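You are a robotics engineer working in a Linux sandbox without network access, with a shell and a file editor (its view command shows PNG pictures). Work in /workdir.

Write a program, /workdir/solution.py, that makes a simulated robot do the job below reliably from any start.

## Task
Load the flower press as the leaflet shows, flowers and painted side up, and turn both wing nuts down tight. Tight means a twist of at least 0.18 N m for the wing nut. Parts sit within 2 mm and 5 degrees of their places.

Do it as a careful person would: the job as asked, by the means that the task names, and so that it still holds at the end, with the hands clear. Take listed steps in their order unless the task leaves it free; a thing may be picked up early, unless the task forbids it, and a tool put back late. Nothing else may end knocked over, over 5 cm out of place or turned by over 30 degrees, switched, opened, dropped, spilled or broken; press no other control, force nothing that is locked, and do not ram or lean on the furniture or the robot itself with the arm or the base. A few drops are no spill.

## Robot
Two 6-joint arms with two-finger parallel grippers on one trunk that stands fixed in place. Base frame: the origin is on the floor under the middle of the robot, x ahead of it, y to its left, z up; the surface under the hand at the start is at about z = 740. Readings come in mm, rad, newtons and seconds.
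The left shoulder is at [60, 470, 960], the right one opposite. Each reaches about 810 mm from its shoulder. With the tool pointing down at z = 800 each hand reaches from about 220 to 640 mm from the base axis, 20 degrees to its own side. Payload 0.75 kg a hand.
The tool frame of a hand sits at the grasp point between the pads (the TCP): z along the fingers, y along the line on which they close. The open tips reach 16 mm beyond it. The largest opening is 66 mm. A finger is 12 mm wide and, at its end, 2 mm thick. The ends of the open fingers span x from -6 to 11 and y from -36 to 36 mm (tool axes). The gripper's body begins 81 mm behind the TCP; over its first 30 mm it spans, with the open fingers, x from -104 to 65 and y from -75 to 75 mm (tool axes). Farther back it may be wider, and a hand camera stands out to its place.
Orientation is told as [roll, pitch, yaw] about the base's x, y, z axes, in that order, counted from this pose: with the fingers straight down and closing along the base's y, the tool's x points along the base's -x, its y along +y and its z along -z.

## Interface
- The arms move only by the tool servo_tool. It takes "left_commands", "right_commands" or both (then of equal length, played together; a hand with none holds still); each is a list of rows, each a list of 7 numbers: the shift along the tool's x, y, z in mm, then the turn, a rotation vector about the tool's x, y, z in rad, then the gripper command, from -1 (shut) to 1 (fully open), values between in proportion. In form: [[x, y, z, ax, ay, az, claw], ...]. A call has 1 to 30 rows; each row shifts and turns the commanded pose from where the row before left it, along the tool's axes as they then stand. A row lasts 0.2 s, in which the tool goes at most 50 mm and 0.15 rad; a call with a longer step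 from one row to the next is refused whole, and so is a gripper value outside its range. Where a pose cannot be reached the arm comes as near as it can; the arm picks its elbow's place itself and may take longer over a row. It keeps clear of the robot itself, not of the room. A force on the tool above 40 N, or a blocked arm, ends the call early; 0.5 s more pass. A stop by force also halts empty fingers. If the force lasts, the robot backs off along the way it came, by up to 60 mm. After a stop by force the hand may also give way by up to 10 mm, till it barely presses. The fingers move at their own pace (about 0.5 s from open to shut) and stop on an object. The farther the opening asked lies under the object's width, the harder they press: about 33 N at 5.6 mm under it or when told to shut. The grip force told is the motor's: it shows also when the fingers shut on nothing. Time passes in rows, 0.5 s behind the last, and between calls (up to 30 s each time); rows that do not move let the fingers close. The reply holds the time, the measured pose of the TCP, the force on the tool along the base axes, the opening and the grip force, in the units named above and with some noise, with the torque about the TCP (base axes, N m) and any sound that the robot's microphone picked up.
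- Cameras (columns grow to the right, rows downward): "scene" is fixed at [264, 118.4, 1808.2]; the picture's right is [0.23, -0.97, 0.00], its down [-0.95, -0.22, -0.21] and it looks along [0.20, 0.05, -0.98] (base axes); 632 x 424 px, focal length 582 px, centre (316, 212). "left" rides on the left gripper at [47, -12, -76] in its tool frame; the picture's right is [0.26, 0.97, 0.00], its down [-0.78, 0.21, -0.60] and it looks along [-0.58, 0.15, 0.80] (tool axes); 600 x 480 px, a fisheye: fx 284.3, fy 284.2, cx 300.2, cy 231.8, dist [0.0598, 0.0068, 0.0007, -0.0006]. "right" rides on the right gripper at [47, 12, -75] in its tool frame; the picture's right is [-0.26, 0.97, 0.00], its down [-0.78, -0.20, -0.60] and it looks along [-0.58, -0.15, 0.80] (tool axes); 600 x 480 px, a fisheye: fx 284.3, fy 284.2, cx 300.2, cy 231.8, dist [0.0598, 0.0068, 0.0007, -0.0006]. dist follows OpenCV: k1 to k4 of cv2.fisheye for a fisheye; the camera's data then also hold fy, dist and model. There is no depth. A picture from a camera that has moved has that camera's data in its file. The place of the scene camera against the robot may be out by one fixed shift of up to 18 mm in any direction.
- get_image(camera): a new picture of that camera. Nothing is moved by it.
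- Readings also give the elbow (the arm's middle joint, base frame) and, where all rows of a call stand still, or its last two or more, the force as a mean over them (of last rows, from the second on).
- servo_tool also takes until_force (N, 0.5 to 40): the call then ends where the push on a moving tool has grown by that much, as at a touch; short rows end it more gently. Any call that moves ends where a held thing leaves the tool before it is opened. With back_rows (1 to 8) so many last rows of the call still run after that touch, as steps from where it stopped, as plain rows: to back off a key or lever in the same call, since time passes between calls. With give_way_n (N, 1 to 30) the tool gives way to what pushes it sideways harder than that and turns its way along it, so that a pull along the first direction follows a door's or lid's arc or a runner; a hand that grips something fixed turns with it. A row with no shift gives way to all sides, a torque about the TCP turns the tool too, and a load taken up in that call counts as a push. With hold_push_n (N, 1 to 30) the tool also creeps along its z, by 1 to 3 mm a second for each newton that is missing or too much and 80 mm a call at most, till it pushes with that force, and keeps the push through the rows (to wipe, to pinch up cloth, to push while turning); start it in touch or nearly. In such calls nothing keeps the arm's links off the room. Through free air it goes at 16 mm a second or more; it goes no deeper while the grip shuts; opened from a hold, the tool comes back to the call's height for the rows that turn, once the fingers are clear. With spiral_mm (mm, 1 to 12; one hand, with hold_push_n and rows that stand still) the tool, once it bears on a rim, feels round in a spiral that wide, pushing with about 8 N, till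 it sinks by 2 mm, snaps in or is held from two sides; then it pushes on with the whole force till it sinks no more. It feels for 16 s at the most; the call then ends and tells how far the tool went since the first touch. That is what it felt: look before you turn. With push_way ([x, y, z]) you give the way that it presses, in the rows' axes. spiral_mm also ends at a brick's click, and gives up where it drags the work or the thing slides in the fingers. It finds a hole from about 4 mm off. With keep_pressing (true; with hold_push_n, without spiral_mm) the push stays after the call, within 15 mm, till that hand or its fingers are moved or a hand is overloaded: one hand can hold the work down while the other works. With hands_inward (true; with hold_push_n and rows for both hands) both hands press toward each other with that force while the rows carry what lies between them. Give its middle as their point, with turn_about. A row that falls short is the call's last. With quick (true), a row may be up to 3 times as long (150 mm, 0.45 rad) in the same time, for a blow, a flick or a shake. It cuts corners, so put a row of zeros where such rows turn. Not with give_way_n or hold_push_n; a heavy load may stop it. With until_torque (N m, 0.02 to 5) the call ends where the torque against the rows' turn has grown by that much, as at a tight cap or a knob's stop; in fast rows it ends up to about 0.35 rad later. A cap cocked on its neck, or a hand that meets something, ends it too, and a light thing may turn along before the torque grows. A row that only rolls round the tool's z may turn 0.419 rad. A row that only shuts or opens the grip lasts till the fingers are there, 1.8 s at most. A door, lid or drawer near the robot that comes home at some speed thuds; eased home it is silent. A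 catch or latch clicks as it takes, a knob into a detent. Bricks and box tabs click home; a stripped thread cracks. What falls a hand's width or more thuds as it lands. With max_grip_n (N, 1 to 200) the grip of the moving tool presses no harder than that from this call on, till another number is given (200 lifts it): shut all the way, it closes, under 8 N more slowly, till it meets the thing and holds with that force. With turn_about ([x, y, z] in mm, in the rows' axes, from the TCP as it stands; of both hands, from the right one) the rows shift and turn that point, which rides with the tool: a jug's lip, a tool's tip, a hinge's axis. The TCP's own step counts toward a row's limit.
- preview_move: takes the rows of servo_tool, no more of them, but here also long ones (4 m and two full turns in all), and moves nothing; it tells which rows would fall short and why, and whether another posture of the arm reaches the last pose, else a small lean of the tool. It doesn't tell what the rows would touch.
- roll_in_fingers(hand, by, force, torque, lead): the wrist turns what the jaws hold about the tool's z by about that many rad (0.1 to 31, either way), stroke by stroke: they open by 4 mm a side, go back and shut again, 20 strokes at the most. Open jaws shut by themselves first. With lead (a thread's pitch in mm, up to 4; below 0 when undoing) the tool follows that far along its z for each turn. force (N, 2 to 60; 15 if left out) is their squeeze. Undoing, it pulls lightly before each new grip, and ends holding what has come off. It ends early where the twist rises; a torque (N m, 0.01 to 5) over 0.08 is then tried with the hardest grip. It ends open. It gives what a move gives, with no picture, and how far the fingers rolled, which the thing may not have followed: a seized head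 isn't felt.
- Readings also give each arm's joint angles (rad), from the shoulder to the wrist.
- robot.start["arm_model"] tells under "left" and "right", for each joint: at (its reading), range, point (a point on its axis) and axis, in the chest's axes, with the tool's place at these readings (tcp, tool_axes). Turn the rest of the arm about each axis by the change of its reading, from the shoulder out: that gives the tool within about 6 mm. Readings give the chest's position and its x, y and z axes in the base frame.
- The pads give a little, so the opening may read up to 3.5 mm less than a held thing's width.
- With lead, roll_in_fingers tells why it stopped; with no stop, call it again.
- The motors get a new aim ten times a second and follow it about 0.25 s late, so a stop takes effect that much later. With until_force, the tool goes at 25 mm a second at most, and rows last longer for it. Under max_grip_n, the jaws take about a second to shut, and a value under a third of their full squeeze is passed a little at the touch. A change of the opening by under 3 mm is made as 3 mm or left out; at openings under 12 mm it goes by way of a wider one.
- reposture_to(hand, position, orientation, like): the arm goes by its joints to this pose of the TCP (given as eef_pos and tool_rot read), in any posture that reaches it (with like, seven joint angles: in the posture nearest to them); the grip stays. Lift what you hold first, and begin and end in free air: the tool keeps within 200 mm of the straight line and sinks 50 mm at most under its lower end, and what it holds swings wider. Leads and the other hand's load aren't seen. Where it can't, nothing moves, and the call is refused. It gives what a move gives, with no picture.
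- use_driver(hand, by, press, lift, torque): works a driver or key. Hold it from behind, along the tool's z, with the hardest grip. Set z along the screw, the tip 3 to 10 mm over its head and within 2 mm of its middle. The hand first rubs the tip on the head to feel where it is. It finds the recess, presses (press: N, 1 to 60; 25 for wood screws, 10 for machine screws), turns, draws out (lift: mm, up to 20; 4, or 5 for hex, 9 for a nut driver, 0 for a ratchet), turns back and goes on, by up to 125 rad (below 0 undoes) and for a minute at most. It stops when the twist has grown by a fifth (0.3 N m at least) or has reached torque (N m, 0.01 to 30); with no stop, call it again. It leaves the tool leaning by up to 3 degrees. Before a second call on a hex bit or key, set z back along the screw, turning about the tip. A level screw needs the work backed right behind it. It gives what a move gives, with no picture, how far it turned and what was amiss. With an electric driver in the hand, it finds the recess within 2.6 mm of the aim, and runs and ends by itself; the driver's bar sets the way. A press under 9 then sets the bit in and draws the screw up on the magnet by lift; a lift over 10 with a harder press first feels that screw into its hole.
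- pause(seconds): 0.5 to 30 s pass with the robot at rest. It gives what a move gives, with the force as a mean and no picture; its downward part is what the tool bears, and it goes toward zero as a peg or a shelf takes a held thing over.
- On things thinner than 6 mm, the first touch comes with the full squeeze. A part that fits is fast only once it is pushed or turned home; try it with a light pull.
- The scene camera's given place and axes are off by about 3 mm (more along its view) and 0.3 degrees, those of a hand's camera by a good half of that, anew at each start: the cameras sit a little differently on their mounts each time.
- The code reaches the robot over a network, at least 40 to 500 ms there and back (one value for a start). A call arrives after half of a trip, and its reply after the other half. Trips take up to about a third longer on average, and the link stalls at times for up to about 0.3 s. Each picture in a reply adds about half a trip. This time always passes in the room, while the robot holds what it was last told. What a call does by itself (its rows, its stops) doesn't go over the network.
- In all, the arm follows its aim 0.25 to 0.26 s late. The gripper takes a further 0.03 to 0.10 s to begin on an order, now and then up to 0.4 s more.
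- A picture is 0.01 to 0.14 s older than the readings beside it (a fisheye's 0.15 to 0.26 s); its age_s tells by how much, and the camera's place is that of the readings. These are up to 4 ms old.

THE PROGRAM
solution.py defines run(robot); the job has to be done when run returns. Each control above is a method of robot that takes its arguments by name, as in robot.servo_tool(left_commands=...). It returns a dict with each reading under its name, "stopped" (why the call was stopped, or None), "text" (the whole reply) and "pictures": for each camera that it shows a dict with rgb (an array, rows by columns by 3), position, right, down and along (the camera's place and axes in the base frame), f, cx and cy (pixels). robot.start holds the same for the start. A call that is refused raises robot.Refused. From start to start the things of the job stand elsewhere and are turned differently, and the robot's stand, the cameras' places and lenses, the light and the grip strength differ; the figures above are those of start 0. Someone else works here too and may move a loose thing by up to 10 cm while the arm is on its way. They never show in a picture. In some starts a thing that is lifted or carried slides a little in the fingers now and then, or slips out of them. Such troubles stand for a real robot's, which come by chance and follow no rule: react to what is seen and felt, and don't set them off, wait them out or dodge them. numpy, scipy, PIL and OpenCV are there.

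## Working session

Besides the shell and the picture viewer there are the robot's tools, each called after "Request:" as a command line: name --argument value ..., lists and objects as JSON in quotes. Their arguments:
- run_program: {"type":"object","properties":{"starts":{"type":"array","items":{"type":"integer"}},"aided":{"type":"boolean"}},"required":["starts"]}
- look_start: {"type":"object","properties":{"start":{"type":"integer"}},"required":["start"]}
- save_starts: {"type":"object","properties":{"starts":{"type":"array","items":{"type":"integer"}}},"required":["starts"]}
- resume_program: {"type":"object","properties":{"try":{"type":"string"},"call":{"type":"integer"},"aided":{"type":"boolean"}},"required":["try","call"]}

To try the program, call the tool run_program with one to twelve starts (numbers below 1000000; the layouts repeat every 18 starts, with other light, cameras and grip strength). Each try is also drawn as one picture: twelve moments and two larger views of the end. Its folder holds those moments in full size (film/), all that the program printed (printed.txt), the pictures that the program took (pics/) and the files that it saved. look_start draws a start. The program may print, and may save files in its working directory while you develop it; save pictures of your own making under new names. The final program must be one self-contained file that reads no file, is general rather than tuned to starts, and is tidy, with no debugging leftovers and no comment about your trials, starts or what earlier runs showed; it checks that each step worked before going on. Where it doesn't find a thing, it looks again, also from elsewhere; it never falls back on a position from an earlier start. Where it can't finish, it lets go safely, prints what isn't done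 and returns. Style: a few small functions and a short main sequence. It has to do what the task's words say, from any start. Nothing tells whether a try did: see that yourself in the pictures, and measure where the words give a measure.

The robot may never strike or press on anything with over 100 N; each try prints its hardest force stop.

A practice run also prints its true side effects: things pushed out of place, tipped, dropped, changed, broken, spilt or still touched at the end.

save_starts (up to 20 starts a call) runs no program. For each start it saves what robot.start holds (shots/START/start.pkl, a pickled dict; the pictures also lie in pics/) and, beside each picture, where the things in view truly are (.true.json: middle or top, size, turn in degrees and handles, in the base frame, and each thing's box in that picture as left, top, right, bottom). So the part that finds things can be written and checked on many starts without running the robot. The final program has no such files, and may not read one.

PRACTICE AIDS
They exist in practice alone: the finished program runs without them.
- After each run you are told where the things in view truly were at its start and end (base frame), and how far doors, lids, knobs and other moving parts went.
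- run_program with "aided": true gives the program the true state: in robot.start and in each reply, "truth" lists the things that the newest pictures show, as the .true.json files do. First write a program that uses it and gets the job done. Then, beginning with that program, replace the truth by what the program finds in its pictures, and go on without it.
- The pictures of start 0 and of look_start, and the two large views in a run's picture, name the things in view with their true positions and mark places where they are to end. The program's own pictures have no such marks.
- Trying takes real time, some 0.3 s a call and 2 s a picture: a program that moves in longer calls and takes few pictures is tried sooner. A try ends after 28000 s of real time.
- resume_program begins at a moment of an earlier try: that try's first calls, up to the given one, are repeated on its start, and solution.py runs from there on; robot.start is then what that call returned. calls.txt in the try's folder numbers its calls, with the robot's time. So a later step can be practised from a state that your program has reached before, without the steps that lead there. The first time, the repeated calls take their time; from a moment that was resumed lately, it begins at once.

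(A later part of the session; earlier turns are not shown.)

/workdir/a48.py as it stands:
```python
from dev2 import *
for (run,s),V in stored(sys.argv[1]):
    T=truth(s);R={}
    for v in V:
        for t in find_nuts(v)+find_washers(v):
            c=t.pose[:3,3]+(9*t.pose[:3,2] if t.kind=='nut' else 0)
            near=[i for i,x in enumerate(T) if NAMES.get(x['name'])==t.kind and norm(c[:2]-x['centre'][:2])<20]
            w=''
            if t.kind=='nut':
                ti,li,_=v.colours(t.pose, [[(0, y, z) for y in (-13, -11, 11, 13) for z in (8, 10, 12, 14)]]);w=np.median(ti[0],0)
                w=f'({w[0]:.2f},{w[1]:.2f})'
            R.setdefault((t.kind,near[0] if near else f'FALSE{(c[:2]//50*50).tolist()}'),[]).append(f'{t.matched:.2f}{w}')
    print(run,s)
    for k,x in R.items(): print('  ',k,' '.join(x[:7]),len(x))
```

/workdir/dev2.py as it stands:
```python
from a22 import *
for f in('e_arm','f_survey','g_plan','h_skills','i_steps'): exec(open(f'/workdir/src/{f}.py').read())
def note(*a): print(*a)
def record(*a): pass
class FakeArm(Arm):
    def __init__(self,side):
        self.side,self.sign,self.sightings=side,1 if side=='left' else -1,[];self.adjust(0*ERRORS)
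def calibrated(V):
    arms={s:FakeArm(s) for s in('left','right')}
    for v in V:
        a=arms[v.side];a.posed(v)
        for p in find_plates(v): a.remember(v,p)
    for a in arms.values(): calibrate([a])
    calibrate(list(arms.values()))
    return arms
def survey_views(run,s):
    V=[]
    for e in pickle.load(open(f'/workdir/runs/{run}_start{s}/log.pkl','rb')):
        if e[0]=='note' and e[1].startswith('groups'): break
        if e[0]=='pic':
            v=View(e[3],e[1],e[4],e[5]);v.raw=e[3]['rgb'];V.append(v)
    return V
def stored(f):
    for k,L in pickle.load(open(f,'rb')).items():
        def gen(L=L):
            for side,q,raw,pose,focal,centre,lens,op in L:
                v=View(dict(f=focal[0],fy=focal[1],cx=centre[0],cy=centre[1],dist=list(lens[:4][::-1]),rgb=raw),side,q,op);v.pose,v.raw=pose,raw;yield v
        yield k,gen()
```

```bash
cd /workdir && for f in surv1.pkl surv2.pkl; do OMP_NUM_THREADS=1 python a48.py $f > o_$f.txt 2>&1 & done; wait; cat o_surv1.pkl.txt o_surv2.pkl.txt | sed 's/([^)]*,[^)]*)//g; s/^   //' | tr '\n' '|' | fold -w 4000; echo; grep -o "^   ('[a-z]*'" o_surv*.txt | sort | uniq -c
```

```text
009 0| 0.71 0.71 0.75 0.70 0.66 5| 0.87 1| 0.70 0.77 2| 0.88 0.76 2|009 3| 0.64 0.68 2| 0.63 1| 0.74 0.72 0.88 0.88 0.88 5|009 5| 0.62 0.71 0.65 0.64 0.76 5| 0.62 1| 0.77 1| 0.88 0.81 0.56 3|009 6| 0.78 0.69 0.73 3| 0.85 0.84 0.76 0.76 4| 0.84 0.82 0.69 0.72 0.87 0.87 0.62 7| 0.63 1|015 1| 0.66 0.67 0.70 0.66 4| 0.85 0.75 2| 0.88 0.88 2| 0.71 0.79 0.72 3|009 9| 0.87 0.63 0.68 3| 0.56 1| 0.63 1| 0.87 1| 0.64 1| 0.57 1|009 12| 0.70 1| 0.85 0.79 0.69 0.66 4| 0.88 0.76 2| 0.63 1|009 13| 0.68 1| 0.88 0.75 0.74 0.76 4| 0.67 0.65 2| 0.87 0.71 2| 0.57 1|009 15| 0.67 0.69 2| 0.62 0.68 0.66 3| 0.88 0.76 0.68 3| 0.88 0.71 0.74 0.72 0.74 5| 0.60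 0.59 2|015 13| 0.64 0.70 0.69 3| 0.88 0.88 0.76 3| 0.88 0.87 0.88 0.88 0.88 0.61 0.76 8| 0.86 0.88 2| 0.60 1|
     10 o_surv1.pkl.txt:   ('nut'
      9 o_surv1.pkl.txt:   ('washer'
     10 o_surv2.pkl.txt:   ('nut'
     15 o_surv2.pkl.txt:   ('washer'
```

Request:
run_program --starts '[0,1,2,4,5,6,7,9,10,14]' --aided true

```text
start 0: the program ran to its end; ended at 2649 s after 1222 calls; force stops 0; side effects: none; picture: runs/026_start0/film.png
truly, at the start (base frame, mm): press base middle [584.0, 164.0, 771.0], turned 34.0 degrees; cardboard pad middle [456.0, 318.0, 756.0], turned 6.0 degrees; daisy blotter middle [526.0, -84.0, 755.0], turned -1.0 degrees; cardboard pad middle [527.0, -169.0, 756.0], turned -2.0 degrees; violet blotter middle [437.0, 572.0, 755.0], turned 6.0 degrees; cardboard pad middle [450.0, 403.0, 756.0], turned 5.0 degrees; fern blotter middle [526.0, 1.0, 755.0], turned 0.0 degrees; cardboard pad middle [444.0, 488.0, 756.0], turned 3.0 degrees; painted board middle [408.0, -216.0, 754.0], turned 172.0 degrees; washer middle [438.0, 198.0, 755.0], turned -88.0 degrees; washer middle [343.0, 98.0, 755.0], turned -95.0 degrees; wing nut middle [428.0, 77.0, 747.0], turned 176.0 degrees; wing nut middle [306.0, -7.0, 747.0], turned 52.0 degrees; washer rest middle [341.0, 76.0, 747.0], turned -95.0 degrees; washer rest middle [437.0, 220.0, 747.0], turned -88.0 degrees; drying rest middle [527.0, -126.0, 747.0], turned -89.0 degrees
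truly, at the end (base frame, mm): cardboard pad middle [256.0, 0.0, 776.0], turned -89.0 degrees; fern blotter middle [257.0, -1.0, 773.0], turned 91.0 degrees; painted board middle [256.0, -1.0, 784.0], turned -89.0 degrees; washer middle [255.0, 70.0, 791.0], turned 111.0 degrees; washer middle [258.0, -70.0, 800.0], turned 91.0 degrees; wing nut middle [310.0, 209.0, 749.0], turned -134.0 degrees; wing nut middle [277.0, -314.0, 749.0], turned 180.0 degrees; drying rest middle [447.0, 445.0, 747.0], turned -86.0 degrees; washer rest middle [437.0, 220.0, 747.0], turned -88.0 degrees
Trouble: the arm was stopped on its way.
Trouble: the pad did not come up.
Trouble: the washer is not in the fingers.
Trouble: found no way to take a wing nut.
Trouble: found no way to take a wing nut.
Trouble: found no way to take a wing nut.
Trouble: found no way to take a wing nut.
Not done: start a wing nut; start a wing nut; tighten a wing nut; tighten a wing nut

start 1: the program ran to its end; ended at 3001 s after 1304 calls; force stops 0; side effects: none; picture: runs/026_start1/film.png
truly, at the start (base frame, mm): press base middle [523.0, 31.0, 771.0], turned -143.0 degrees; cardboard pad middle [551.0, 264.0, 756.0], turned 20.0 degrees; daisy blotter middle [523.0, -222.0, 755.0], turned -8.0 degrees; cardboard pad middle [514.0, -307.0, 756.0], turned -9.0 degrees; violet blotter middle [473.0, 507.0, 755.0], turned 20.0 degrees; cardboard pad middle [525.0, 345.0, 756.0], turned 19.0 degrees; fern blotter middle [531.0, -137.0, 755.0], turned -7.0 degrees; cardboard pad middle [499.0, 426.0, 756.0], turned 17.0 degrees; painted board middle [513.0, -486.0, 754.0], turned -103.0 degrees; washer middle [390.0, 104.0, 755.0], turned -93.0 degrees; washer middle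 [387.0, 9.0, 755.0], turned -91.0 degrees; wing nut middle [293.0, 60.0, 747.0], turned -63.0 degrees; wing nut middle [343.0, -92.0, 747.0], turned -23.0 degrees; washer rest middle [392.0, 126.0, 747.0], turned -93.0 degrees; washer rest middle [386.0, -13.0, 747.0], turned -91.0 degrees; drying rest middle [519.0, -264.0, 747.0], turned -96.0 degrees
truly, at the end (base frame, mm): press base middle [274.0, 5.0, 771.0], turned -90.0 degrees; cardboard pad middle [274.0, 5.0, 776.0], turned -90.0 degrees; daisy blotter middle [274.0, 4.0, 759.0], turned 90.0 degrees; painted board middle [274.0, 5.0, 784.0], turned 90.0 degrees; washer middle [274.0, 75.0, 791.0], turned 107.0 degrees; washer middle [274.0, -65.0, 791.0], turned -45.0 degrees; wing nut middle [283.0, 170.0, 749.0], turned 178.0 degrees; wing nut middle [350.0, -71.0, 749.0], turned -20.0 degrees; drying rest middle [515.0, 380.0, 747.0], turned -72.0 degrees; washer rest middle [392.0, 126.0, 747.0], turned -93.0 degrees
Trouble: the nut is not in the fingers.
Trouble: the nut is not where it was.
Trouble: the nut is not where it was.
Trouble: the violet did not go over the bolts.
Trouble: found no way to take a wing nut.
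Trouble: found no way to take a wing nut.
Trouble: found no way to take a wing nut.
Trouble: found no way to take a wing nut.
Not done: start a wing nut; start a wing nut; tighten a wing nut; tighten a wing nut

start 2: the program ran to its end; ended at 1167 s after 503 calls; force stops 0; side effects: none; picture: runs/026_start2/film.png
truly, at the start (base frame, mm): press base middle [603.0, 96.0, 771.0], turned -102.0 degrees; cardboard pad middle [559.0, 289.0, 756.0], turned -10.0 degrees; daisy blotter middle [587.0, -151.0, 755.0], turned 7.0 degrees; cardboard pad middle [601.0, -235.0, 756.0], turned 6.0 degrees; violet blotter middle [610.0, 539.0, 755.0], turned -10.0 degrees; cardboard pad middle [576.0, 372.0, 756.0], turned -11.0 degrees; fern blotter middle [574.0, -67.0, 755.0], turned 8.0 degrees; cardboard pad middle [593.0, 456.0, 756.0], turned -13.0 degrees; painted board middle [436.0, -380.0, 746.0], turned -95.0 degrees; washer middle [498.0, 137.0, 755.0], turned -109.0 degrees; washer middle [377.0, 124.0, 755.0], turned -73.0 degrees; wing nut middle [514.0, 12.0, 747.0], turned 146.0 degrees; wing nut middle [266.0, 186.0, 747.0], turned 174.0 degrees; washer rest middle [384.0, 103.0, 747.0], turned -73.0 degrees; washer rest middle [506.0, 157.0, 747.0], turned -109.0 degrees; drying rest middle [594.0, -192.0, 747.0], turned -81.0 degrees
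truly, at the end (base frame, mm): press base middle [603.0, 96.0, 771.0], turned -102.0 degrees; cardboard pad middle [559.0, 289.0, 756.0], turned -10.0 degrees; daisy blotter middle [587.0, -151.0, 755.0], turned 7.0 degrees; cardboard pad middle [601.0, -235.0, 756.0], turned 6.0 degrees; violet blotter middle [610.0, 539.0, 755.0], turned -10.0 degrees; cardboard pad middle [576.0, 372.0, 756.0], turned -11.0 degrees; fern blotter middle [574.0, -67.0, 755.0], turned 8.0 degrees; cardboard pad middle [593.0, 456.0, 756.0], turned -13.0 degrees; painted board middle [436.0, -380.0, 746.0], turned -95.0 degrees; washer middle [498.0, 137.0, 755.0], turned -109.0 degrees; wing nut middle [396.0, -139.0, 746.0], turned 29.0 degrees; wing nut middle [284.0, -180.0, 749.0], turned 0.0 degrees; drying rest middle [584.0, 413.0, 747.0], turned -102.0 degrees; washer rest middle [506.0, 157.0, 747.0], turned -109.0 degrees
Trouble: the fingers missed the nut.
Trouble: the fingers missed the nut.
Trouble: the nut is not where it was.
Trouble: the nut is not where it was.
Not done: stand the wing nuts up; bring the base; lay on the pad; lay on the daisy; lay on the pad; lay on the violet; lay on the pad; lay on the fern; lay on the pad; lay on the board; put on a washer; put on a washer; start a wing nut; start a wing nut; tighten a wing nut; tighten a wing nut

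start 4: the program ran to its end; ended at 2482 s after 1158 calls; force stops 0; side effects: none; picture: runs/026_start4/film.png
truly, at the start (base frame, mm): press base middle [606.0, 59.0, 771.0], turned 40.0 degrees; cardboard pad middle [572.0, 236.0, 756.0], turned 11.0 degrees; daisy blotter middle [587.0, -201.0, 755.0], turned 5.0 degrees; cardboard pad middle [597.0, -285.0, 756.0], turned 4.0 degrees; violet blotter middle [531.0, 488.0, 755.0], turned 11.0 degrees; cardboard pad middle [559.0, 320.0, 756.0], turned 10.0 degrees; fern blotter middle [577.0, -117.0, 755.0], turned 6.0 degrees; cardboard pad middle [545.0, 404.0, 756.0], turned 8.0 degrees; painted board middle [504.0, -487.0, 746.0], turned 26.0 degrees; washer middle [376.0, 61.0, 755.0], turned -107.0 degrees; washer middle [482.0, 45.0, 755.0], turned -105.0 degrees; wing nut middle [474.0, 103.0, 747.0], turned 91.0 degrees; wing nut middle [361.0, 196.0, 747.0], turned -134.0 degrees; drying rest middle [592.0, -243.0, 747.0], turned -83.0 degrees; washer rest middle [382.0, 82.0, 747.0], turned -107.0 degrees; washer rest middle [477.0, 23.0, 747.0], turned -105.0 degrees
truly, at the end (base frame, mm): cardboard pad middle [274.0, 1.0, 776.0], turned -90.0 degrees; painted board middle [274.0, -1.0, 784.0], turned 90.0 degrees; washer middle [276.0, 70.0, 791.0], turned 106.0 degrees; washer middle [275.0, -70.0, 791.0], turned 179.0 degrees; wing nut middle [489.0, 106.0, 746.0], turned 109.0 degrees; wing nut middle [334.0, 208.0, 749.0], turned 72.0 degrees; drying rest middle [551.0, 362.0, 747.0], turned -81.0 degrees
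Trouble: the nut did not come up.
Trouble: the nut is not in the fingers.
Trouble: the nut is not in the fingers.
Trouble: found no way to take a wing nut.
Trouble: the nut is not where it was.
Trouble: found no way to take a wing nut.
Trouble: found no way to take a wing nut.
Not done: start a wing nut; start a wing nut; tighten a wing nut; tighten a wing nut

start 5: the program ran to its end; ended at 2408 s after 1070 calls; force stops 0; side effects: none; picture: runs/026_start5/film.png
truly, at the start (base frame, mm): press base middle [493.0, 27.0, 771.0], turned 103.0 degrees; cardboard pad middle [532.0, 181.0, 756.0], turned -8.0 degrees; daisy blotter middle [498.0, -259.0, 755.0], turned -3.0 degrees; cardboard pad middle [497.0, -344.0, 756.0], turned -4.0 degrees; violet blotter middle [577.0, 432.0, 755.0], turned -8.0 degrees; cardboard pad middle [547.0, 265.0, 756.0], turned -9.0 degrees; fern blotter middle [499.0, -174.0, 755.0], turned -2.0 degrees; cardboard pad middle [562.0, 349.0, 756.0], turned -11.0 degrees; painted board middle [426.0, -465.0, 758.0], turned 51.0 degrees; washer middle [371.0, 49.0, 755.0], turned -115.0 degrees; washer middle [389.0, -65.0, 755.0], turned -75.0 degrees; wing nut middle [294.0, 264.0, 747.0], turned 12.0 degrees; wing nut middle [537.0, -99.0, 747.0], turned 92.0 degrees; washer rest middle [381.0, 69.0, 747.0], turned -115.0 degrees; washer rest middle [395.0, -86.0, 747.0], turned -75.0 degrees; drying rest middle [497.0, -301.0, 747.0], turned -91.0 degrees
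truly, at the end (base frame, mm): press base middle [274.0, 1.0, 771.0], turned 90.0 degrees; painted board middle [274.0, 0.0, 784.0], turned 90.0 degrees; washer middle [273.0, 71.0, 791.0], turned 105.0 degrees; washer middle [274.0, -68.0, 791.0], turned -134.0 degrees; wing nut middle [287.0, -179.0, 749.0], turned 0.0 degrees; wing nut middle [299.0, -270.0, 746.0], turned -176.0 degrees; drying rest middle [556.0, 306.0, 747.0], turned -100.0 degrees
Trouble: the nut did not come up.
Trouble: the nut is not where it was.
Trouble: found no way to take a wing nut.
Trouble: found no way to take a wing nut.
Trouble: found no way to take a wing nut.
Trouble: found no way to take a wing nut.
Not done: start a wing nut; start a wing nut; tighten a wing nut; tighten a wing nut

start 6: the program ran to its end; ended at 2027 s after 981 calls; force stops 0; side effects: none; picture: runs/026_start6/film.png
truly, at the start (base frame, mm): press base middle [615.0, 98.0, 771.0], turned -138.0 degrees; cardboard pad middle [506.0, 333.0, 756.0], turned -14.0 degrees; daisy blotter middle [561.0, -158.0, 755.0], turned -7.0 degrees; cardboard pad middle [554.0, -243.0, 756.0], turned -8.0 degrees; violet blotter middle [577.0, 578.0, 755.0], turned -14.0 degrees; cardboard pad middle [530.0, 415.0, 756.0], turned -15.0 degrees; fern blotter middle [568.0, -74.0, 755.0], turned -6.0 degrees; cardboard pad middle [553.0, 497.0, 756.0], turned -17.0 degrees; painted board middle [530.0, -357.0, 758.0], turned -123.0 degrees; washer middle [481.0, 147.0, 755.0], turned -94.0 degrees; washer middle [457.0, 49.0, 755.0], turned -85.0 degrees; wing nut middle [408.0, 95.0, 747.0], turned 90.0 degrees; wing nut middle [386.0, 4.0, 747.0], turned 156.0 degrees; washer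 rest middle [483.0, 169.0, 747.0], turned -94.0 degrees; drying rest middle [557.0, -200.0, 747.0], turned -95.0 degrees; washer rest middle [459.0, 27.0, 747.0], turned -85.0 degrees
truly, at the end (base frame, mm): press base middle [283.0, -1.0, 771.0], turned -97.0 degrees; fern blotter middle [282.0, -1.0, 773.0], turned 83.0 degrees; painted board middle [282.0, 0.0, 784.0], turned -97.0 degrees; washer middle [275.0, -70.0, 791.0], turned 174.0 degrees; washer middle [291.0, 69.0, 791.0], turned 171.0 degrees; wing nut middle [382.0, -130.0, 749.0], turned 3.0 degrees; wing nut middle [367.0, 151.0, 749.0], turned -89.0 degrees; drying rest middle [541.0, 455.0, 747.0], turned -106.0 degrees; washer rest middle [483.0, 169.0, 747.0], turned -94.0 degrees
Trouble: the fern did not go over the bolts.
Trouble: found no way to take a wing nut.
Trouble: found no way to take a wing nut.
Trouble: found no way to take a wing nut.
Trouble: found no way to take a wing nut.
Not done: start a wing nut; start a wing nut; tighten a wing nut; tighten a wing nut

start 7: the program ran to its end; ended at 2783 s after 1298 calls; force stops 0; side effects: none; picture: runs/026_start7/film.png
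truly, at the start (base frame, mm): press base middle [364.0, 105.0, 771.0], turned 100.0 degrees; cardboard pad middle [504.0, 311.0, 756.0], turned -14.0 degrees; daisy blotter middle [560.0, -131.0, 755.0], turned 3.0 degrees; cardboard pad middle [567.0, -216.0, 756.0], turned 2.0 degrees; violet blotter middle [573.0, 556.0, 755.0], turned -14.0 degrees; cardboard pad middle [527.0, 393.0, 756.0], turned -15.0 degrees; fern blotter middle [553.0, -46.0, 755.0], turned 4.0 degrees; cardboard pad middle [550.0, 474.0, 756.0], turned -17.0 degrees; painted board middle [639.0, -344.0, 758.0], turned 157.0 degrees; washer middle [586.0, 172.0, 755.0], turned -73.0 degrees; washer middle [465.0, 165.0, 755.0], turned -70.0 degrees; wing nut middle [640.0, 124.0, 747.0], turned -178.0 degrees; wing nut middle [325.0, -41.0, 747.0], turned -149.0 degrees; washer rest middle [473.0, 144.0, 747.0], turned -70.0 degrees; washer rest middle [580.0, 193.0, 747.0], turned -73.0 degrees; drying rest middle [538.0, 433.0, 747.0], turned -106.0 degrees
truly, at the end (base frame, mm): press base middle [257.0, 0.0, 771.0], turned 92.0 degrees; painted board middle [256.0, -1.0, 784.0], turned -88.0 degrees; washer middle [255.0, 70.0, 791.0], turned 108.0 degrees; washer middle [259.0, -70.0, 791.0], turned -44.0 degrees; wing nut middle [642.0, 122.0, 747.0], turned -176.0 degrees; wing nut middle [325.0, -35.0, 746.0], turned -150.0 degrees; drying rest middle [540.0, 433.0, 747.0], turned -106.0 degrees; washer rest middle [473.0, 144.0, 747.0], turned -70.0 degrees; washer rest middle [580.0, 192.0, 747.0], turned -73.0 degrees
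Trouble: the nut is not in the fingers.
Trouble: the fingers missed the nut.
Trouble: the violet did not go over the bolts.
Trouble: the washer is not in the fingers.
Trouble: found no way to take a wing nut.
Trouble: found no way to take a wing nut.
Trouble: found no way to take a wing nut.
Trouble: found no way to take a wing nut.
Not done: start a wing nut; start a wing nut; tighten a wing nut; tighten a wing nut

start 9: the program ran to its end; ended at 467 s after 195 calls; force stops 0; side effects: none; picture: runs/026_start9/film.png
truly, at the start (base frame, mm): press base middle [466.0, 6.0, 771.0], turned -88.0 degrees; cardboard pad middle [589.0, 221.0, 756.0], turned 22.0 degrees; daisy blotter middle [572.0, -242.0, 755.0], turned 10.0 degrees; cardboard pad middle [590.0, -325.0, 756.0], turned 9.0 degrees; violet blotter middle [500.0, 460.0, 755.0], turned 22.0 degrees; cardboard pad middle [560.0, 301.0, 756.0], turned 21.0 degrees; fern blotter middle [554.0, -159.0, 755.0], turned 11.0 degrees; cardboard pad middle [530.0, 380.0, 756.0], turned 19.0 degrees; painted board middle [356.0, -419.0, 746.0], turned 12.0 degrees; washer middle [349.0, 40.0, 755.0], turned -62.0 degrees; washer middle [361.0, -30.0, 755.0], turned -88.0 degrees; wing nut middle [587.0, -53.0, 747.0], turned -81.0 degrees; wing nut middle [390.0, 131.0, 747.0], turned -7.0 degrees; washer rest middle [339.0, 60.0, 747.0], turned -62.0 degrees; drying rest middle [581.0, -283.0, 747.0], turned -78.0 degrees; washer rest middle [361.0, -52.0, 747.0], turned -88.0 degrees
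truly, at the end (base frame, mm): press base middle [466.0, 6.0, 771.0], turned -88.0 degrees; cardboard pad middle [589.0, 221.0, 756.0], turned 22.0 degrees; daisy blotter middle [572.0, -242.0, 755.0], turned 10.0 degrees; cardboard pad middle [590.0, -325.0, 756.0], turned 9.0 degrees; violet blotter middle [500.0, 460.0, 755.0], turned 22.0 degrees; cardboard pad middle [560.0, 301.0, 756.0], turned 21.0 degrees; fern blotter middle [554.0, -159.0, 755.0], turned 11.0 degrees; cardboard pad middle [530.0, 380.0, 756.0], turned 19.0 degrees; painted board middle [356.0, -419.0, 746.0], turned 12.0 degrees; washer middle [349.0, 40.0, 755.0], turned -62.0 degrees; washer middle [361.0, -30.0, 755.0], turned -88.0 degrees; wing nut middle [587.0, -53.0, 747.0], turned -81.0 degrees; wing nut middle [390.0, 131.0, 747.0], turned -7.0 degrees; drying rest middle [545.0, 340.0, 747.0], turned -70.0 degrees
Trouble: found no way to take the base to a bare place.
Trouble: found no way to take the base to a bare place.
Trouble: found no way to take the base to a bare place.
Trouble: found no way to take the base to a bare place.
Not done: stand the wing nuts up; bring the base; lay on the pad; lay on the daisy; lay on the pad; lay on the violet; lay on the pad; lay on the fern; lay on the pad; lay on the board; put on a washer; put on a washer; start a wing nut; start a wing nut; tighten a wing nut; tighten a wing nut

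start 10: the program ran to its end; ended at 2341 s after 1081 calls; force stops 0; side effects: none; picture: runs/026_start10/film.png
truly, at the start (base frame, mm): press base middle [537.0, 130.0, 771.0], turned 100.0 degrees; cardboard pad middle [516.0, 317.0, 756.0], turned 12.0 degrees; daisy blotter middle [563.0, -131.0, 755.0], turned -18.0 degrees; cardboard pad middle [539.0, -213.0, 756.0], turned -19.0 degrees; violet blotter middle [471.0, 568.0, 755.0], turned 12.0 degrees; cardboard pad middle [501.0, 401.0, 756.0], turned 11.0 degrees; fern blotter middle [586.0, -50.0, 755.0], turned -17.0 degrees; cardboard pad middle [486.0, 485.0, 756.0], turned 9.0 degrees; painted board middle [443.0, -323.0, 758.0], turned 58.0 degrees; washer middle [357.0, 167.0, 755.0], turned -73.0 degrees; washer middle [445.0, 139.0, 755.0], turned -84.0 degrees; wing nut middle [257.0, 28.0, 747.0], turned 7.0 degrees; wing nut middle [255.0, 225.0, 747.0], turned -113.0 degrees; washer rest middle [350.0, 188.0, 747.0], turned -73.0 degrees; washer rest middle [447.0, 117.0, 747.0], turned -84.0 degrees; drying rest middle [493.0, 442.0, 747.0], turned -80.0 degrees
truly, at the end (base frame, mm): press base middle [271.0, 4.0, 771.0], turned 90.0 degrees; painted board middle [271.0, 3.0, 784.0], turned 90.0 degrees; washer middle [357.0, 165.0, 755.0], turned -72.0 degrees; washer middle [446.0, 138.0, 755.0], turned -83.0 degrees; wing nut middle [284.0, -184.0, 749.0], turned -179.0 degrees; wing nut middle [290.0, 332.0, 746.0], turned -168.0 degrees; drying rest middle [493.0, 442.0, 747.0], turned -80.0 degrees; washer rest middle [351.0, 188.0, 747.0], turned -73.0 degrees; washer rest middle [447.0, 117.0, 747.0], turned -84.0 degrees
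Trouble: the nut is not in the fingers.
Trouble: the washer did not go over its bolt.
Trouble: the washer did not go over its bolt.
Trouble: the washer is not in the fingers.
Trouble: the washer is not in the fingers.
Not done: put on a washer; put on a washer; start a wing nut; start a wing nut; tighten a wing nut; tighten a wing nut

start 14: the program ran to its end; ended at 2237 s after 1087 calls; force stops 0; side effects: none; picture: runs/026_start14/film.png
truly, at the start (base frame, mm): press base middle [546.0, 192.0, 771.0], turned -85.0 degrees; cardboard pad middle [445.0, 397.0, 756.0], turned -1.0 degrees; daisy blotter middle [478.0, -57.0, 755.0], turned -2.0 degrees; cardboard pad middle [478.0, -142.0, 756.0], turned -3.0 degrees; violet blotter middle [457.0, 652.0, 755.0], turned -1.0 degrees; cardboard pad middle [449.0, 482.0, 756.0], turned -2.0 degrees; fern blotter middle [479.0, 28.0, 755.0], turned -1.0 degrees; cardboard pad middle [453.0, 567.0, 756.0], turned -4.0 degrees; painted board middle [590.0, -321.0, 753.0], turned 134.0 degrees; washer middle [463.0, 251.0, 755.0], turned -102.0 degrees; washer middle [453.0, 149.0, 755.0], turned -106.0 degrees; wing nut middle [647.0, 128.0, 747.0], turned -64.0 degrees; wing nut middle [684.0, 246.0, 747.0], turned -164.0 degrees; drying rest middle [478.0, -99.0, 747.0], turned -90.0 degrees; washer rest middle [467.0, 272.0, 747.0], turned -102.0 degrees; washer rest middle [447.0, 128.0, 747.0], turned -106.0 degrees
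truly, at the end (base frame, mm): press base middle [268.0, 2.0, 771.0], turned -89.0 degrees; cardboard pad middle [268.0, 3.0, 776.0], turned -90.0 degrees; cardboard pad middle [268.0, 2.0, 756.0], turned 90.0 degrees; cardboard pad middle [268.0, 3.0, 769.0], turned -89.0 degrees; cardboard pad middle [268.0, 3.0, 763.0], turned -89.0 degrees; painted board middle [268.0, 2.0, 784.0], turned -90.0 degrees; wing nut middle [635.0, 136.0, 746.0], turned -75.0 degrees; wing nut middle [685.0, 250.0, 747.0], turned -161.0 degrees; drying rest middle [452.0, 524.0, 747.0], turned -93.0 degrees; washer rest middle [467.0, 272.0, 747.0], turned -102.0 degrees; washer rest middle [447.0, 128.0, 747.0], turned -106.0 degrees
Trouble: the nut is not in the fingers.
Trouble: the fern did not go over the bolts.
Trouble: the nut is not in the fingers.
Trouble: the nut is not where it was.
Trouble: found no way to take a wing nut.
Trouble: found no way to take a wing nut.
Not done: start a wing nut; start a wing nut; tighten a wing nut; tighten a wing nut
```

```bash
cd /workdir; cut -c1-170 runs/026_start6/notes.txt | awk '/STEP clear_site/,/STEP add_layer pad/' | head -60; grep -n -A8 "STEP start_nut" runs/026_start6/notes.txt | cut -c1-250 | head -30
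```

```text
STEP clear_site t 129.4 call 64
plan ('left', 'nut', array([404.,  92., 747.]), 0, np.float64(3.0), array([ 385., -135.,  743.]))
refit nut [ -0.02   1.41  -0.91 106.05   4.05 -52.19] 0.76
refit nut [  0.07   0.52   0.07   7.75 -24.22  -8.4 ] 0.63
at grasp [ 0.02  0.57 -0.16 -1.82  1.37  0.27]
in hand nut [-0.15  0.65  0.43  1.1   4.55 -9.57] 0.47 32.6 [13.8  -0.1  15.26]
in hand nut [-0.2   0.12  0.45 -0.23  7.9  -8.65] 0.56 32.6 [13.72 -0.1  15.6 ]
set down [-0.37 -1.11  0.35 -0.16  1.63 -2.78]
refit nut [-3.55 -1.79 -0.05 -1.25 -2.2  49.74] 0.59
plan ('left', 'nut', array([386.,  -5., 747.]), 0, np.float64(1.6), array([370., 150., 740.]))
refit nut [-0.    0.41 -1.01 35.68  2.51  5.43] 0.62
refit nut [ -0.2    0.05  -0.49 -19.8    4.19  -9.48] 0.72
at grasp [-0.82 -0.06  0.23 -0.04 -2.72  5.2 ]
in hand nut [-0.04  0.25 -0.11  2.44 -4.98 -3.77] 0.63 32.6 [-3.28  0.29 20.85]
in hand nut [ 0.06 -0.17  0.02 -0.38 -1.93  1.01] 0.58 32.6 [-3.27  0.12 20.86]
set down [-0.31  0.22 -0.28  0.19  2.34 -1.8 ]
refit nut [-0.23  0.61 -0.04 -0.64  2.76  4.45] 0.48
STEP bring_base t 250.1 call 112
plan ('right', 'base', array([618.,  96., 754.]), 2.8223999999999996, np.float64(5.2), array([289.,   0., 754.]))
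refit base [-0.46 -0.26 -0.39  5.59  1.44 -0.89] 0.82
refit base [ 2.93 -0.26 -0.63 -5.7   2.66 -2.25] 0.78
at grasp [ 0.72  0.11  0.5  -0.38 -1.5  -1.99]
in hand base [-0.28 -0.26  0.25  4.53 -3.63 -8.97] 0.82 4.8 [-28.97 -18.67  78.14]
in hand base [-0.99  0.18  0.75  8.88 87.1   4.21] 0.81 4.8 [-22.97 -19.3   80.94]
set down [ 1.46 -0.93  0.43 -0.14 -1.86 -0.32]
refit base [-3.52 -1.68 -0.49  8.1  -6.8  -0.39] 0.82
calibrated 39 8 [-0.4 -0.1 -0.4  0.1 -0.8 -1.1  0.4  0.1  0.2  0.4  0.1 -0.1 -0.1  0.5  0.3  0.1  0.6 -0.5  0.5 -0.4  0.5  0.2 -1.4  1.3  0.5  1.7 -0.3 -0.1 -0.4  0.1 -0.
EXTRA
EXTRA end
STEP add_layer pad t 362.4 call 177
188:STEP start_nut -70 t 1284.7 call 670
189-plan None
190-plan None
191-TROUBLE found no way to take a wing nut
192:STEP start_nut -70 t 1286.3 call 671
193-groups ['nut', 'nut'] [('base', np.float64(0.86), 284.0, -1.0, 754.0)]
194-groups ['nut', 'nut'] [('base', np.float64(0.86), 284.0, -1.0, 754.0)]
195-groups ['nut', 'nut'] [('base', np.float64(0.86), 284.0, -1.0, 754.0)]
196-plan None
197-plan None
198-TROUBLE found no way to take a wing nut
199:STEP start_nut -70 t 1515.6 call 763
200-groups ['nut', 'nut'] [('base', np.float64(0.86), 285.0, -1.0, 754.0)]
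201-groups ['nut', 'nut'] [('base', np.float64(0.86), 285.0, -1.0, 754.0)]
202-groups ['nut', 'nut'] [('base', np.float64(0.86), 285.0, -1.0, 754.0)]
203-plan None
204-plan None
205-TROUBLE found no way to take a wing nut
206:STEP start_nut -70 t 1745.2 call 856
207-groups ['nut', 'nut'] [('base', np.float64(0.86), 284.0, -1.0, 754.0)]
208-groups ['nut', 'nut'] [('base', np.float64(0.86), 284.0, -1.0, 754.0)]
209-groups ['nut', 'nut'] [('base', np.float64(0.86), 284.0, -1.0, 754.0)]
210-plan None
211-plan None
212-TROUBLE found no way to take a wing nut
213-END 1977.5
214-EXTRA
```

```bash
cd /workdir && for s in 0 1 2 4 5; do echo "== $s"; grep -v "^groups\|^plan None\|no way\|^calib" runs/026_start$s/notes.txt | grep -B3 "^TROUBLE" | sed 's/np.float64//g; s/array//g; s/  */ /g' | cut -c1-130; done
```

```text
== 0
at grasp [-0.53 -0.9 -0.53 -1.47 -1.06 0.89]
in hand pad [ 0.49 -1.1 0.15 -1.7 5.07 -1.46] 0.91 53.4 [-24.42 -0.14 9.83]
stopped left stopped in row 7 (left hand): the held thing left the tool; the commanded pose is now the measured one []
TROUBLE the arm was stopped on its way
--
refit pad [-0.23 -0.01 0.31 -3.97 -0.75 -5.28] 0.93
at grasp [-0.35 -0.62 0.02 -0.92 2.9 -5.23]
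stopped left stopped in row 6 (left hand): the held thing left the tool; the commanded pose is now the measured one []
TROUBLE the pad did not come up
--
in hand washer [ 0.07 -0.05 -0.01 0.49 -2.61 0. ] 0.66 16.3 [ 3.13 -0.07 11.09]
lined up 5 [0.16 0.29] [5.6]
in hand washer [-0.44 0.78 0. 0.5 2.26 0.01] 0.32 16.2 [ 2.72 0.7 11.09]
TROUBLE the washer is not in the fingers
== 1
at grasp [-0.05 0.42 -0.24 0.49 -2.45 -2.75]
in hand nut [-1.29 0.17 1.16 0.7 20.45 -5.03] 0.37 32.8 [ 9.89 -0.28 21.06]
in hand nut [ 1.19 0.59 -1.16 5.12 -7.17 -2.51] 0.26 32.8 [10.93 0.18 19.97]
TROUBLE the nut is not in the fingers
--
in hand nut [ 0.07 -0.2 0. -1.59 -4.23 2.48] 0.61 32.8 [-7.81 -0.29 17.84]
set down [-1.16 -0.44 0.66 -1.47 -2.2 -0.28]
refit nut [-4.64 0.14 0. -0.5 -1.48 51.09] 0.33
TROUBLE the nut is not where it was
STEP clear_site t 535.8 call 210
plan ('right', 'nut', ([347., -52., 747.]), 0, (2.7), ([ 340., -180., 741.]))
refit nut [ 0.01 4.43 -0.89 4.14 -1.95 17.98] 0.24
TROUBLE the nut is not where it was
--
lined up 1 [0.24 0.05 0.15 0.1 ] [4.83 6.38]
in hand violet [ 0.16 0.74 -3.47 74.16 -8.02 7.87] 0.94 53.7 [-58.11 0.37 0.97]
SUNK violet [-0.47 -1.38] [3.6, -9.2, 5.9]
TROUBLE the violet did not go over the bolts
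== 2
refit nut [ 0.7 0.42 0.21 -69.15 5.61 135.9 ] 0.52
refit nut [ 0.35 -1.04 -1.08 7.33 8.44 64.88] 0.57
at grasp [ 0.91 2.73 -5.17 -10.47 -4.68 3. ]
TROUBLE the fingers missed the nut
--
refit nut [ 0.15 0.31 -0.01 -29.28 8.46 80.62] 0.42
refit nut [ 0.26 0.85 0.18 44.73 4.66 69.23] 0.45
at grasp [-0.62 0.62 -4.68 -6.82 -6.4 1.84]
TROUBLE the fingers missed the nut
--
refit nut [ 4.24 2.07 0.15 -0.17 1.74 -9.5 ] 0.58
plan ('right', 'nut', ([ 389., -134., 747.]), 0, (1.6), ([ 385., -135., 741.]))
refit nut [ 0.11 0.02 0.26 -9.58 6.74 37.64] 0.4
TROUBLE the nut is not where it was
STEP clear_site t 867.3 call 370
plan ('right', 'nut', ([ 389., -134., 747.]), 0, (1.6), ([ 385., -135., 741.]))
refit nut [ 0.09 0.68 -0. 5.03 3.54 49.74] 0.34
TROUBLE the nut is not where it was
== 4
refit nut [ 0.07 0.17 0.49 9.7 16.28 10.54] 0.68
at grasp [-0.59 0.35 -0.57 -3.47 -2.16 1.91]
stopped left stopped in row 3 (left hand): the held thing left the tool; the commanded pose is now the measured one []
TROUBLE the nut did not come up
--
refit nut [ 0.21 -0.49 -0.14 -27.53 15.3 -64.38] 0.5
at grasp [-0.95 0.13 -3.69 2.79 -5.13 -3.61]
in hand nut [-0.06 0.09 0.08 2.35 0.86 -1.69] 0.07 32.1 [13.9 -0. 20.81]
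TROUBLE the nut is not in the fingers
--
at grasp [ 0.34 0.35 -0.04 -5.42 5.56 -1.97]
in hand nut [-0.26 0.74 0.53 -1.66 19.05 -0.78] 0.54 32.7 [14.02 0.37 12.43]
in hand nut [ 0.08 -0.01 -0.2 -0.89 -5.57 1.11] 0.21 32.7 [14.03 0.38 12.31]
TROUBLE the nut is not in the fingers
--
STEP start_nut -70 t 1721.1 call 843
plan ('left', 'nut', ([473., 104., 747.]), 0, (3.8), ([ 400., -135., 743.]))
refit nut [ 0.16 -1.93 0.44 15.43 3.46 -61.51] 0.32
TROUBLE the nut is not where it was
== 5
refit nut [ -0.01 0.38 -0.17 -0.53 15.46 -23.83] 0.65
at grasp [ 0.2 -0.42 0.37 5.13 2.33 -2.72]
stopped right stopped in row 3 (right hand): the held thing left the tool; the commanded pose is now the measured one []
TROUBLE the nut did not come up
STEP clear_site t 292.7 call 127
plan ('right', 'nut', ([ 294., -280., 747.]), 0, (2.4), ([295., 180., 741.]))
refit nut [ 0.1 -1.56 3.18 -128.26 9.34 7.48] 0.38
TROUBLE the nut is not where it was
```

```bash
cd /workdir && for s in 6 7 10 14; do echo "== $s"; grep -v "^groups\|^plan None\|no way\|^calib" runs/026_start$s/notes.txt | grep -B3 "^TROUBLE" | sed 's/np.float64//g; s/array//g; s/  */ /g' | cut -c1-130; done
```

```text
== 6
lined up 1 [ 0.23 -0.18 -0.13 -0.15] [4.96 3.92]
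in hand fern [-0.08 -0.03 -0.04 -0.44 5.86 -0.07] 0.93 53.6 [-57.32 0.68 19.16]
SUNK fern [-0.58 -0.76] [1.6, 1.5, 4.6]
TROUBLE the fern did not go over the bolts
== 7
refit nut [-0.06 -0.26 0.35 -5.72 6.67 4.76] 0.65
at grasp [-0.16 0.36 -0.17 -3.65 1.28 -0.24]
in hand nut [ 0.67 0.72 -0.55 7.73 -15.4 -7.39] 0.17 32.8 [13.42 0.07 16.95]
TROUBLE the nut is not in the fingers
--
refit nut [ -0.02 -2.89 0.28 -38.83 5.92 -2.22] 0.72
refit nut [-0.05 0.3 0.25 5.44 -1.4 -2.86] 0.53
at grasp [-1.12 -0.14 0.1 3.03 -1.16 -0.17]
TROUBLE the fingers missed the nut
--
lined up 3 [-0.02 0.01 -0.28 0.13] [7.11 5.9 ]
in hand violet [ 0.05 0.06 0.02 1.11 -1.09 0.82] 0.95 53.5 [-55.88 1.02 13.13]
SUNK violet [ 0.14 -0.03] [-5.1, 10.9, -0.1]
TROUBLE the violet did not go over the bolts
--
refit washer [ 2.26 -0.73 0.17 -1.19 -7.14 -0. ] 0.68
at grasp [ 0.8 -0.47 -0.15 1.64 0.89 -3. ]
in hand washer [ 1.13 -0.48 -0.18 -0.91 -0.77 0.16] 0.17 17.2 [ 2.81 0.03 10.98]
TROUBLE the washer is not in the fingers
== 10
refit nut [ 0.02 -0.28 0.32 -2.26 -10.38 0.65] 0.63
at grasp [ 0.67 -0.44 0.2 -1.96 -4.21 -4.71]
in hand nut [ 0.12 0. 0.17 0.06 -1.22 -3.69] 0.13 10.9 [ 1.99 -5.58 10.95]
TROUBLE the nut is not in the fingers
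--
lined up 2 [-0.1 0.19] [6.7]
in hand washer [-0.21 0.07 -0. 0.18 0.18 0. ] 0.56 17.0 [ 2.22 0.37 10.99]
SUNK washer [-1.05] [-0.3, 3.5, 0.6]
TROUBLE the washer did not go over its bolt
--
lined up 3 [0.02 0.09] [5.87]
in hand washer [-0.16 -0.01 0. -1.56 1.42 -0.01] 0.42 17.3 [ 2.31 0.37 11. ]
SUNK washer [1.59] [-6.5, 17.9, -0.2]
TROUBLE the washer did not go over its bolt
--
in hand washer [ 0.04 0.05 -0. -1.24 -1.57 0. ] 0.57 17.3 [ 2.75 0.31 10.68]
lined up 3 [ 0.08 -0.19] [8.15]
in hand washer [-0.39 -0.16 0.01 0.33 4.07 -0.01] 0.35 17.3 [ 2.41 0.14 10.68]
TROUBLE the washer is not in the fingers
--
in hand washer [-0.36 0.07 0.01 0.92 4.57 -0.02] 0.38 17.3 [ 1.74 0.44 10.92]
SUNK washer [6.61] [-6.4, 15.4, -1.3]
in hand washer [-0.46 -0.03 0. 1.24 2.33 -0.01] 0.33 17.3 [ 1.3 0.4 10.92]
TROUBLE the washer is not in the fingers
== 14
refit nut [-0.02 -0.35 0.45 5.75 0.98 -3.49] 0.52
at grasp [ 0.18 -0.07 -0.93 -1.08 1.21 5.52]
in hand nut [-0.45 -0. -0.16 0.23 4.24 3.08] 0.23 8.5 [ 2.9 -5.96 12.95]
TROUBLE the nut is not in the fingers
--
lined up 9 [ 0.39 -0.25 0.4 -0.43] [6.2 7.19]
in hand fern [ 0.05 0.06 -0.1 2.18 -1.98 0.51] 0.94 53.7 [-57.47 0.06 9.54]
SUNK fern [-0.81 -0.13] [-4.3, 6.8, 2.0]
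TROUBLE the fern did not go over the bolts
--
refit nut [ 0.16 0.17 0.32 -4.55 -10.79 -1.05] 0.59
at grasp [-0.09 -0.23 -0.24 0.27 -0.89 -1.25]
in hand nut [ 0.19 0.03 0.1 1.92 -0.5 -2.73] 0.01 12.0 [ 1.78 -5.77 12.53]
TROUBLE the nut is not in the fingers
--
STEP start_nut -70 t 1487.3 call 770
plan ('left', 'nut', ([641., 144., 747.]), 4, (5.5), ([355., 201., 747.]))
refit nut [ -0.02 0.41 -1.43 -82.47 -3.87 59.77] 0.31
TROUBLE the nut is not where it was
```

```bash
cd /workdir && cat > a60.py <<'EOF'
import sys,re,glob
for f in sorted(glob.glob(f'runs/{sys.argv[1]}_start*/notes.txt')):
    out=[];side='';prev=''
    for l in open(f):
        if l.startswith('plan ('): side=l[7]
        if l.startswith('in hand'): prev=l
        if l.startswith('SUNK'):
            k=l.split()[1];v=[float(x) for x in re.search(r'\[(.*?)\]',l).group(1).split()]
            x=float(re.findall(r'\[(.*?)\]',prev)[-1].split()[0])
            out.append(f"{k[:2]}{side}{abs(x):.0f}:{min(v):.0f}"+('!!' if min(v)<2.5 else ''))
    print(f.split('/')[1],*out)
EOF
python a60.py 026
```

```text
026_start0 pal27:6 dar26:8 par13:6 vil58:5 pal12:10 fer57:6 pal59:5 bor26:7 wal2:5 wal3:4
026_start1 par25:5 dar25:8 pal27:11 vil58:-1!! vil58:-1!! vil58:0!! vil58:6 pal27:7 fer58:6 pal59:6 bor26:6 wal2:5 wal3:6
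026_start10 pal24:5 dar25:5 pal26:6 vil25:6 par26:9 fel49:8 pal58:6 bor26:7 wal2:-1!! wal2:2!! wal2:7
026_start14 par25:7 dar26:6 pal26:7 vil57:5 pal26:3 fel57:-1!! fel57:-1!! fel58:7 pal58:5 bor26:5 wal3:6 wal2:6
026_start2
026_start4 pal26:6 dar24:5 pal26:10 vil26:7 par26:5 fer24:6 pal57:7 bor25:5 wal1:3 wal2:7
026_start5 pal26:-2!! pal26:4 dar26:5 par25:7 vil58:8 pal26:6 fer58:7 pal58:7 bor26:5 war2:4 wal2:7
026_start6 pal26:8 dar25:8 par25:5 vil25:8 pal26:6 fer57:-1!! fer57:-1!! fer58:7 pal59:6 bor25:5 wal2:6 wal2:8
026_start7 pal24:5 dar23:9 pal24:9 vil56:1!! vil56:-0!! vil58:1!! vil58:6 par27:6 fer59:6 pal26:5 bor24:4 wal2:4 wal4:6
026_start9
```

```bash
cd /workdir && awk '/STEP add_layer fern/,/STEP add_layer pad/' runs/026_start6/notes.txt | grep -v "^groups" | sed 's/np.float64//g; s/array//g; s/  */ /g' | cut -c1-150 | head -40; python show.py 026 6 'STEP add_layer fern' 0 '[0,3,4,5,6,9]' 0 0 600 420 1 2
```

```text
STEP add_layer fern t 647.9 call 342
plan ('right', 'fern', ([571., -76., 756.]), 1.4444444444444444, (2.1), ([287., -2., 780.]))
press [-3.82 1.08 0.74 3.17 -4.1 -3.62] [ 0.19 -0.18 0.01 0.08 -0.09 -1.87] 0.6 0.64
refit fern [ 1.37 0.41 -0.06 -5.79 -9.51 1.32] 0.89
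refit fern [-0.53 0.51 1.63 1.75 1.89 -1.03] 0.94
at grasp [ 0.1 -0.5 0.99 -1.77 0.63 -0.61]
in hand fern [-0.28 -0.31 0.38 -4.45 -0.71 -7.67] 0.91 53.6 [-57.24 0.64 19.25]
in hand fern [-0.06 0.07 0.06 2.62 -0.33 -1.04] 0.93 53.6 [-57.31 0.73 19.3 ]
lined up 5 [-0.37 0. -0.18 -0.37] [4.74 4.72]
in hand fern [ 0.05 -0.03 -0.11 -1.34 -3.51 0.3 ] 0.94 53.6 [-57.32 0.7 18.98]
SUNK fern [-0.14 -0.56] [-3.4, -5.3, 0.5]
in hand fern [ 0.02 0.02 0.01 0.53 -2.27 0.22] 0.94 53.6 [-57.35 0.7 18.86]
lined up 1 [ 0.23 -0.18 -0.13 -0.15] [4.96 3.92]
in hand fern [-0.08 -0.03 -0.04 -0.44 5.86 -0.07] 0.93 53.6 [-57.32 0.68 19.16]
SUNK fern [-0.58 -0.76] [1.6, 1.5, 4.6]
TROUBLE the fern did not go over the bolts
in hand fern [ 0.04 0.06 0.03 4.44 0.5 -0.12] 0.92 53.6 [-57.27 0.66 19.22]
set down [-1.26 -1.03 2.81 -4.76 2.92 -1.47]
STEP add_layer fern t 738.8 call 393
plan ('right', 'fern', ([572., -74., 755.]), 1.4444444444444444, (2.8), ([286., -3., 780.]))
press [ 0.62 0.19 0.64 4.05 -3.93 -3.74] [-0.04 -0.81 -0.01 0.14 0.18 1.37] 0.57 0.72
refit fern [ 0.81 1.86 2.17 -3.55 -11.11 2.69] 0.88
refit fern [-0.35 -0.67 0.22 -1.92 1.02 0.12] 0.91
at grasp [ 0.9 -0.22 0.39 -0.81 3.06 -3.46]
in hand fern [ 0.04 0.01 0.05 0.89 -0.89 -4.34] 0.91 53.6 [-57.79 0.25 19.37]
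in hand fern [-0.05 -0.01 0. -1.19 0.15 -0.69] 0.94 53.6 [-57.83 0.3 19.38]
lined up 6 [0.31 0.05 0.09 0.03] [7.85 6.27]
in hand fern [ 0.08 -0. -0.06 0.27 -10.94 -0.04] 0.85 53.6 [-57.96 0.3 18.69]
SUNK fern [7.34 7.18] [-0.7, 0.9, -1.7]
in hand fern [ 0.37 -0. -0.2 -0.44 -33.97 -0.62] 0.87 53.6 [-58.19 0.34 16.5 ]
press [-2.2 0.36 0.5 3.28 -1.05 0.11] [ 0.16 -0.65 0. 0.08 0.14 -1.7 ] 0.59 0.63
STEP add_layer pad t 1033.0 call 522
```

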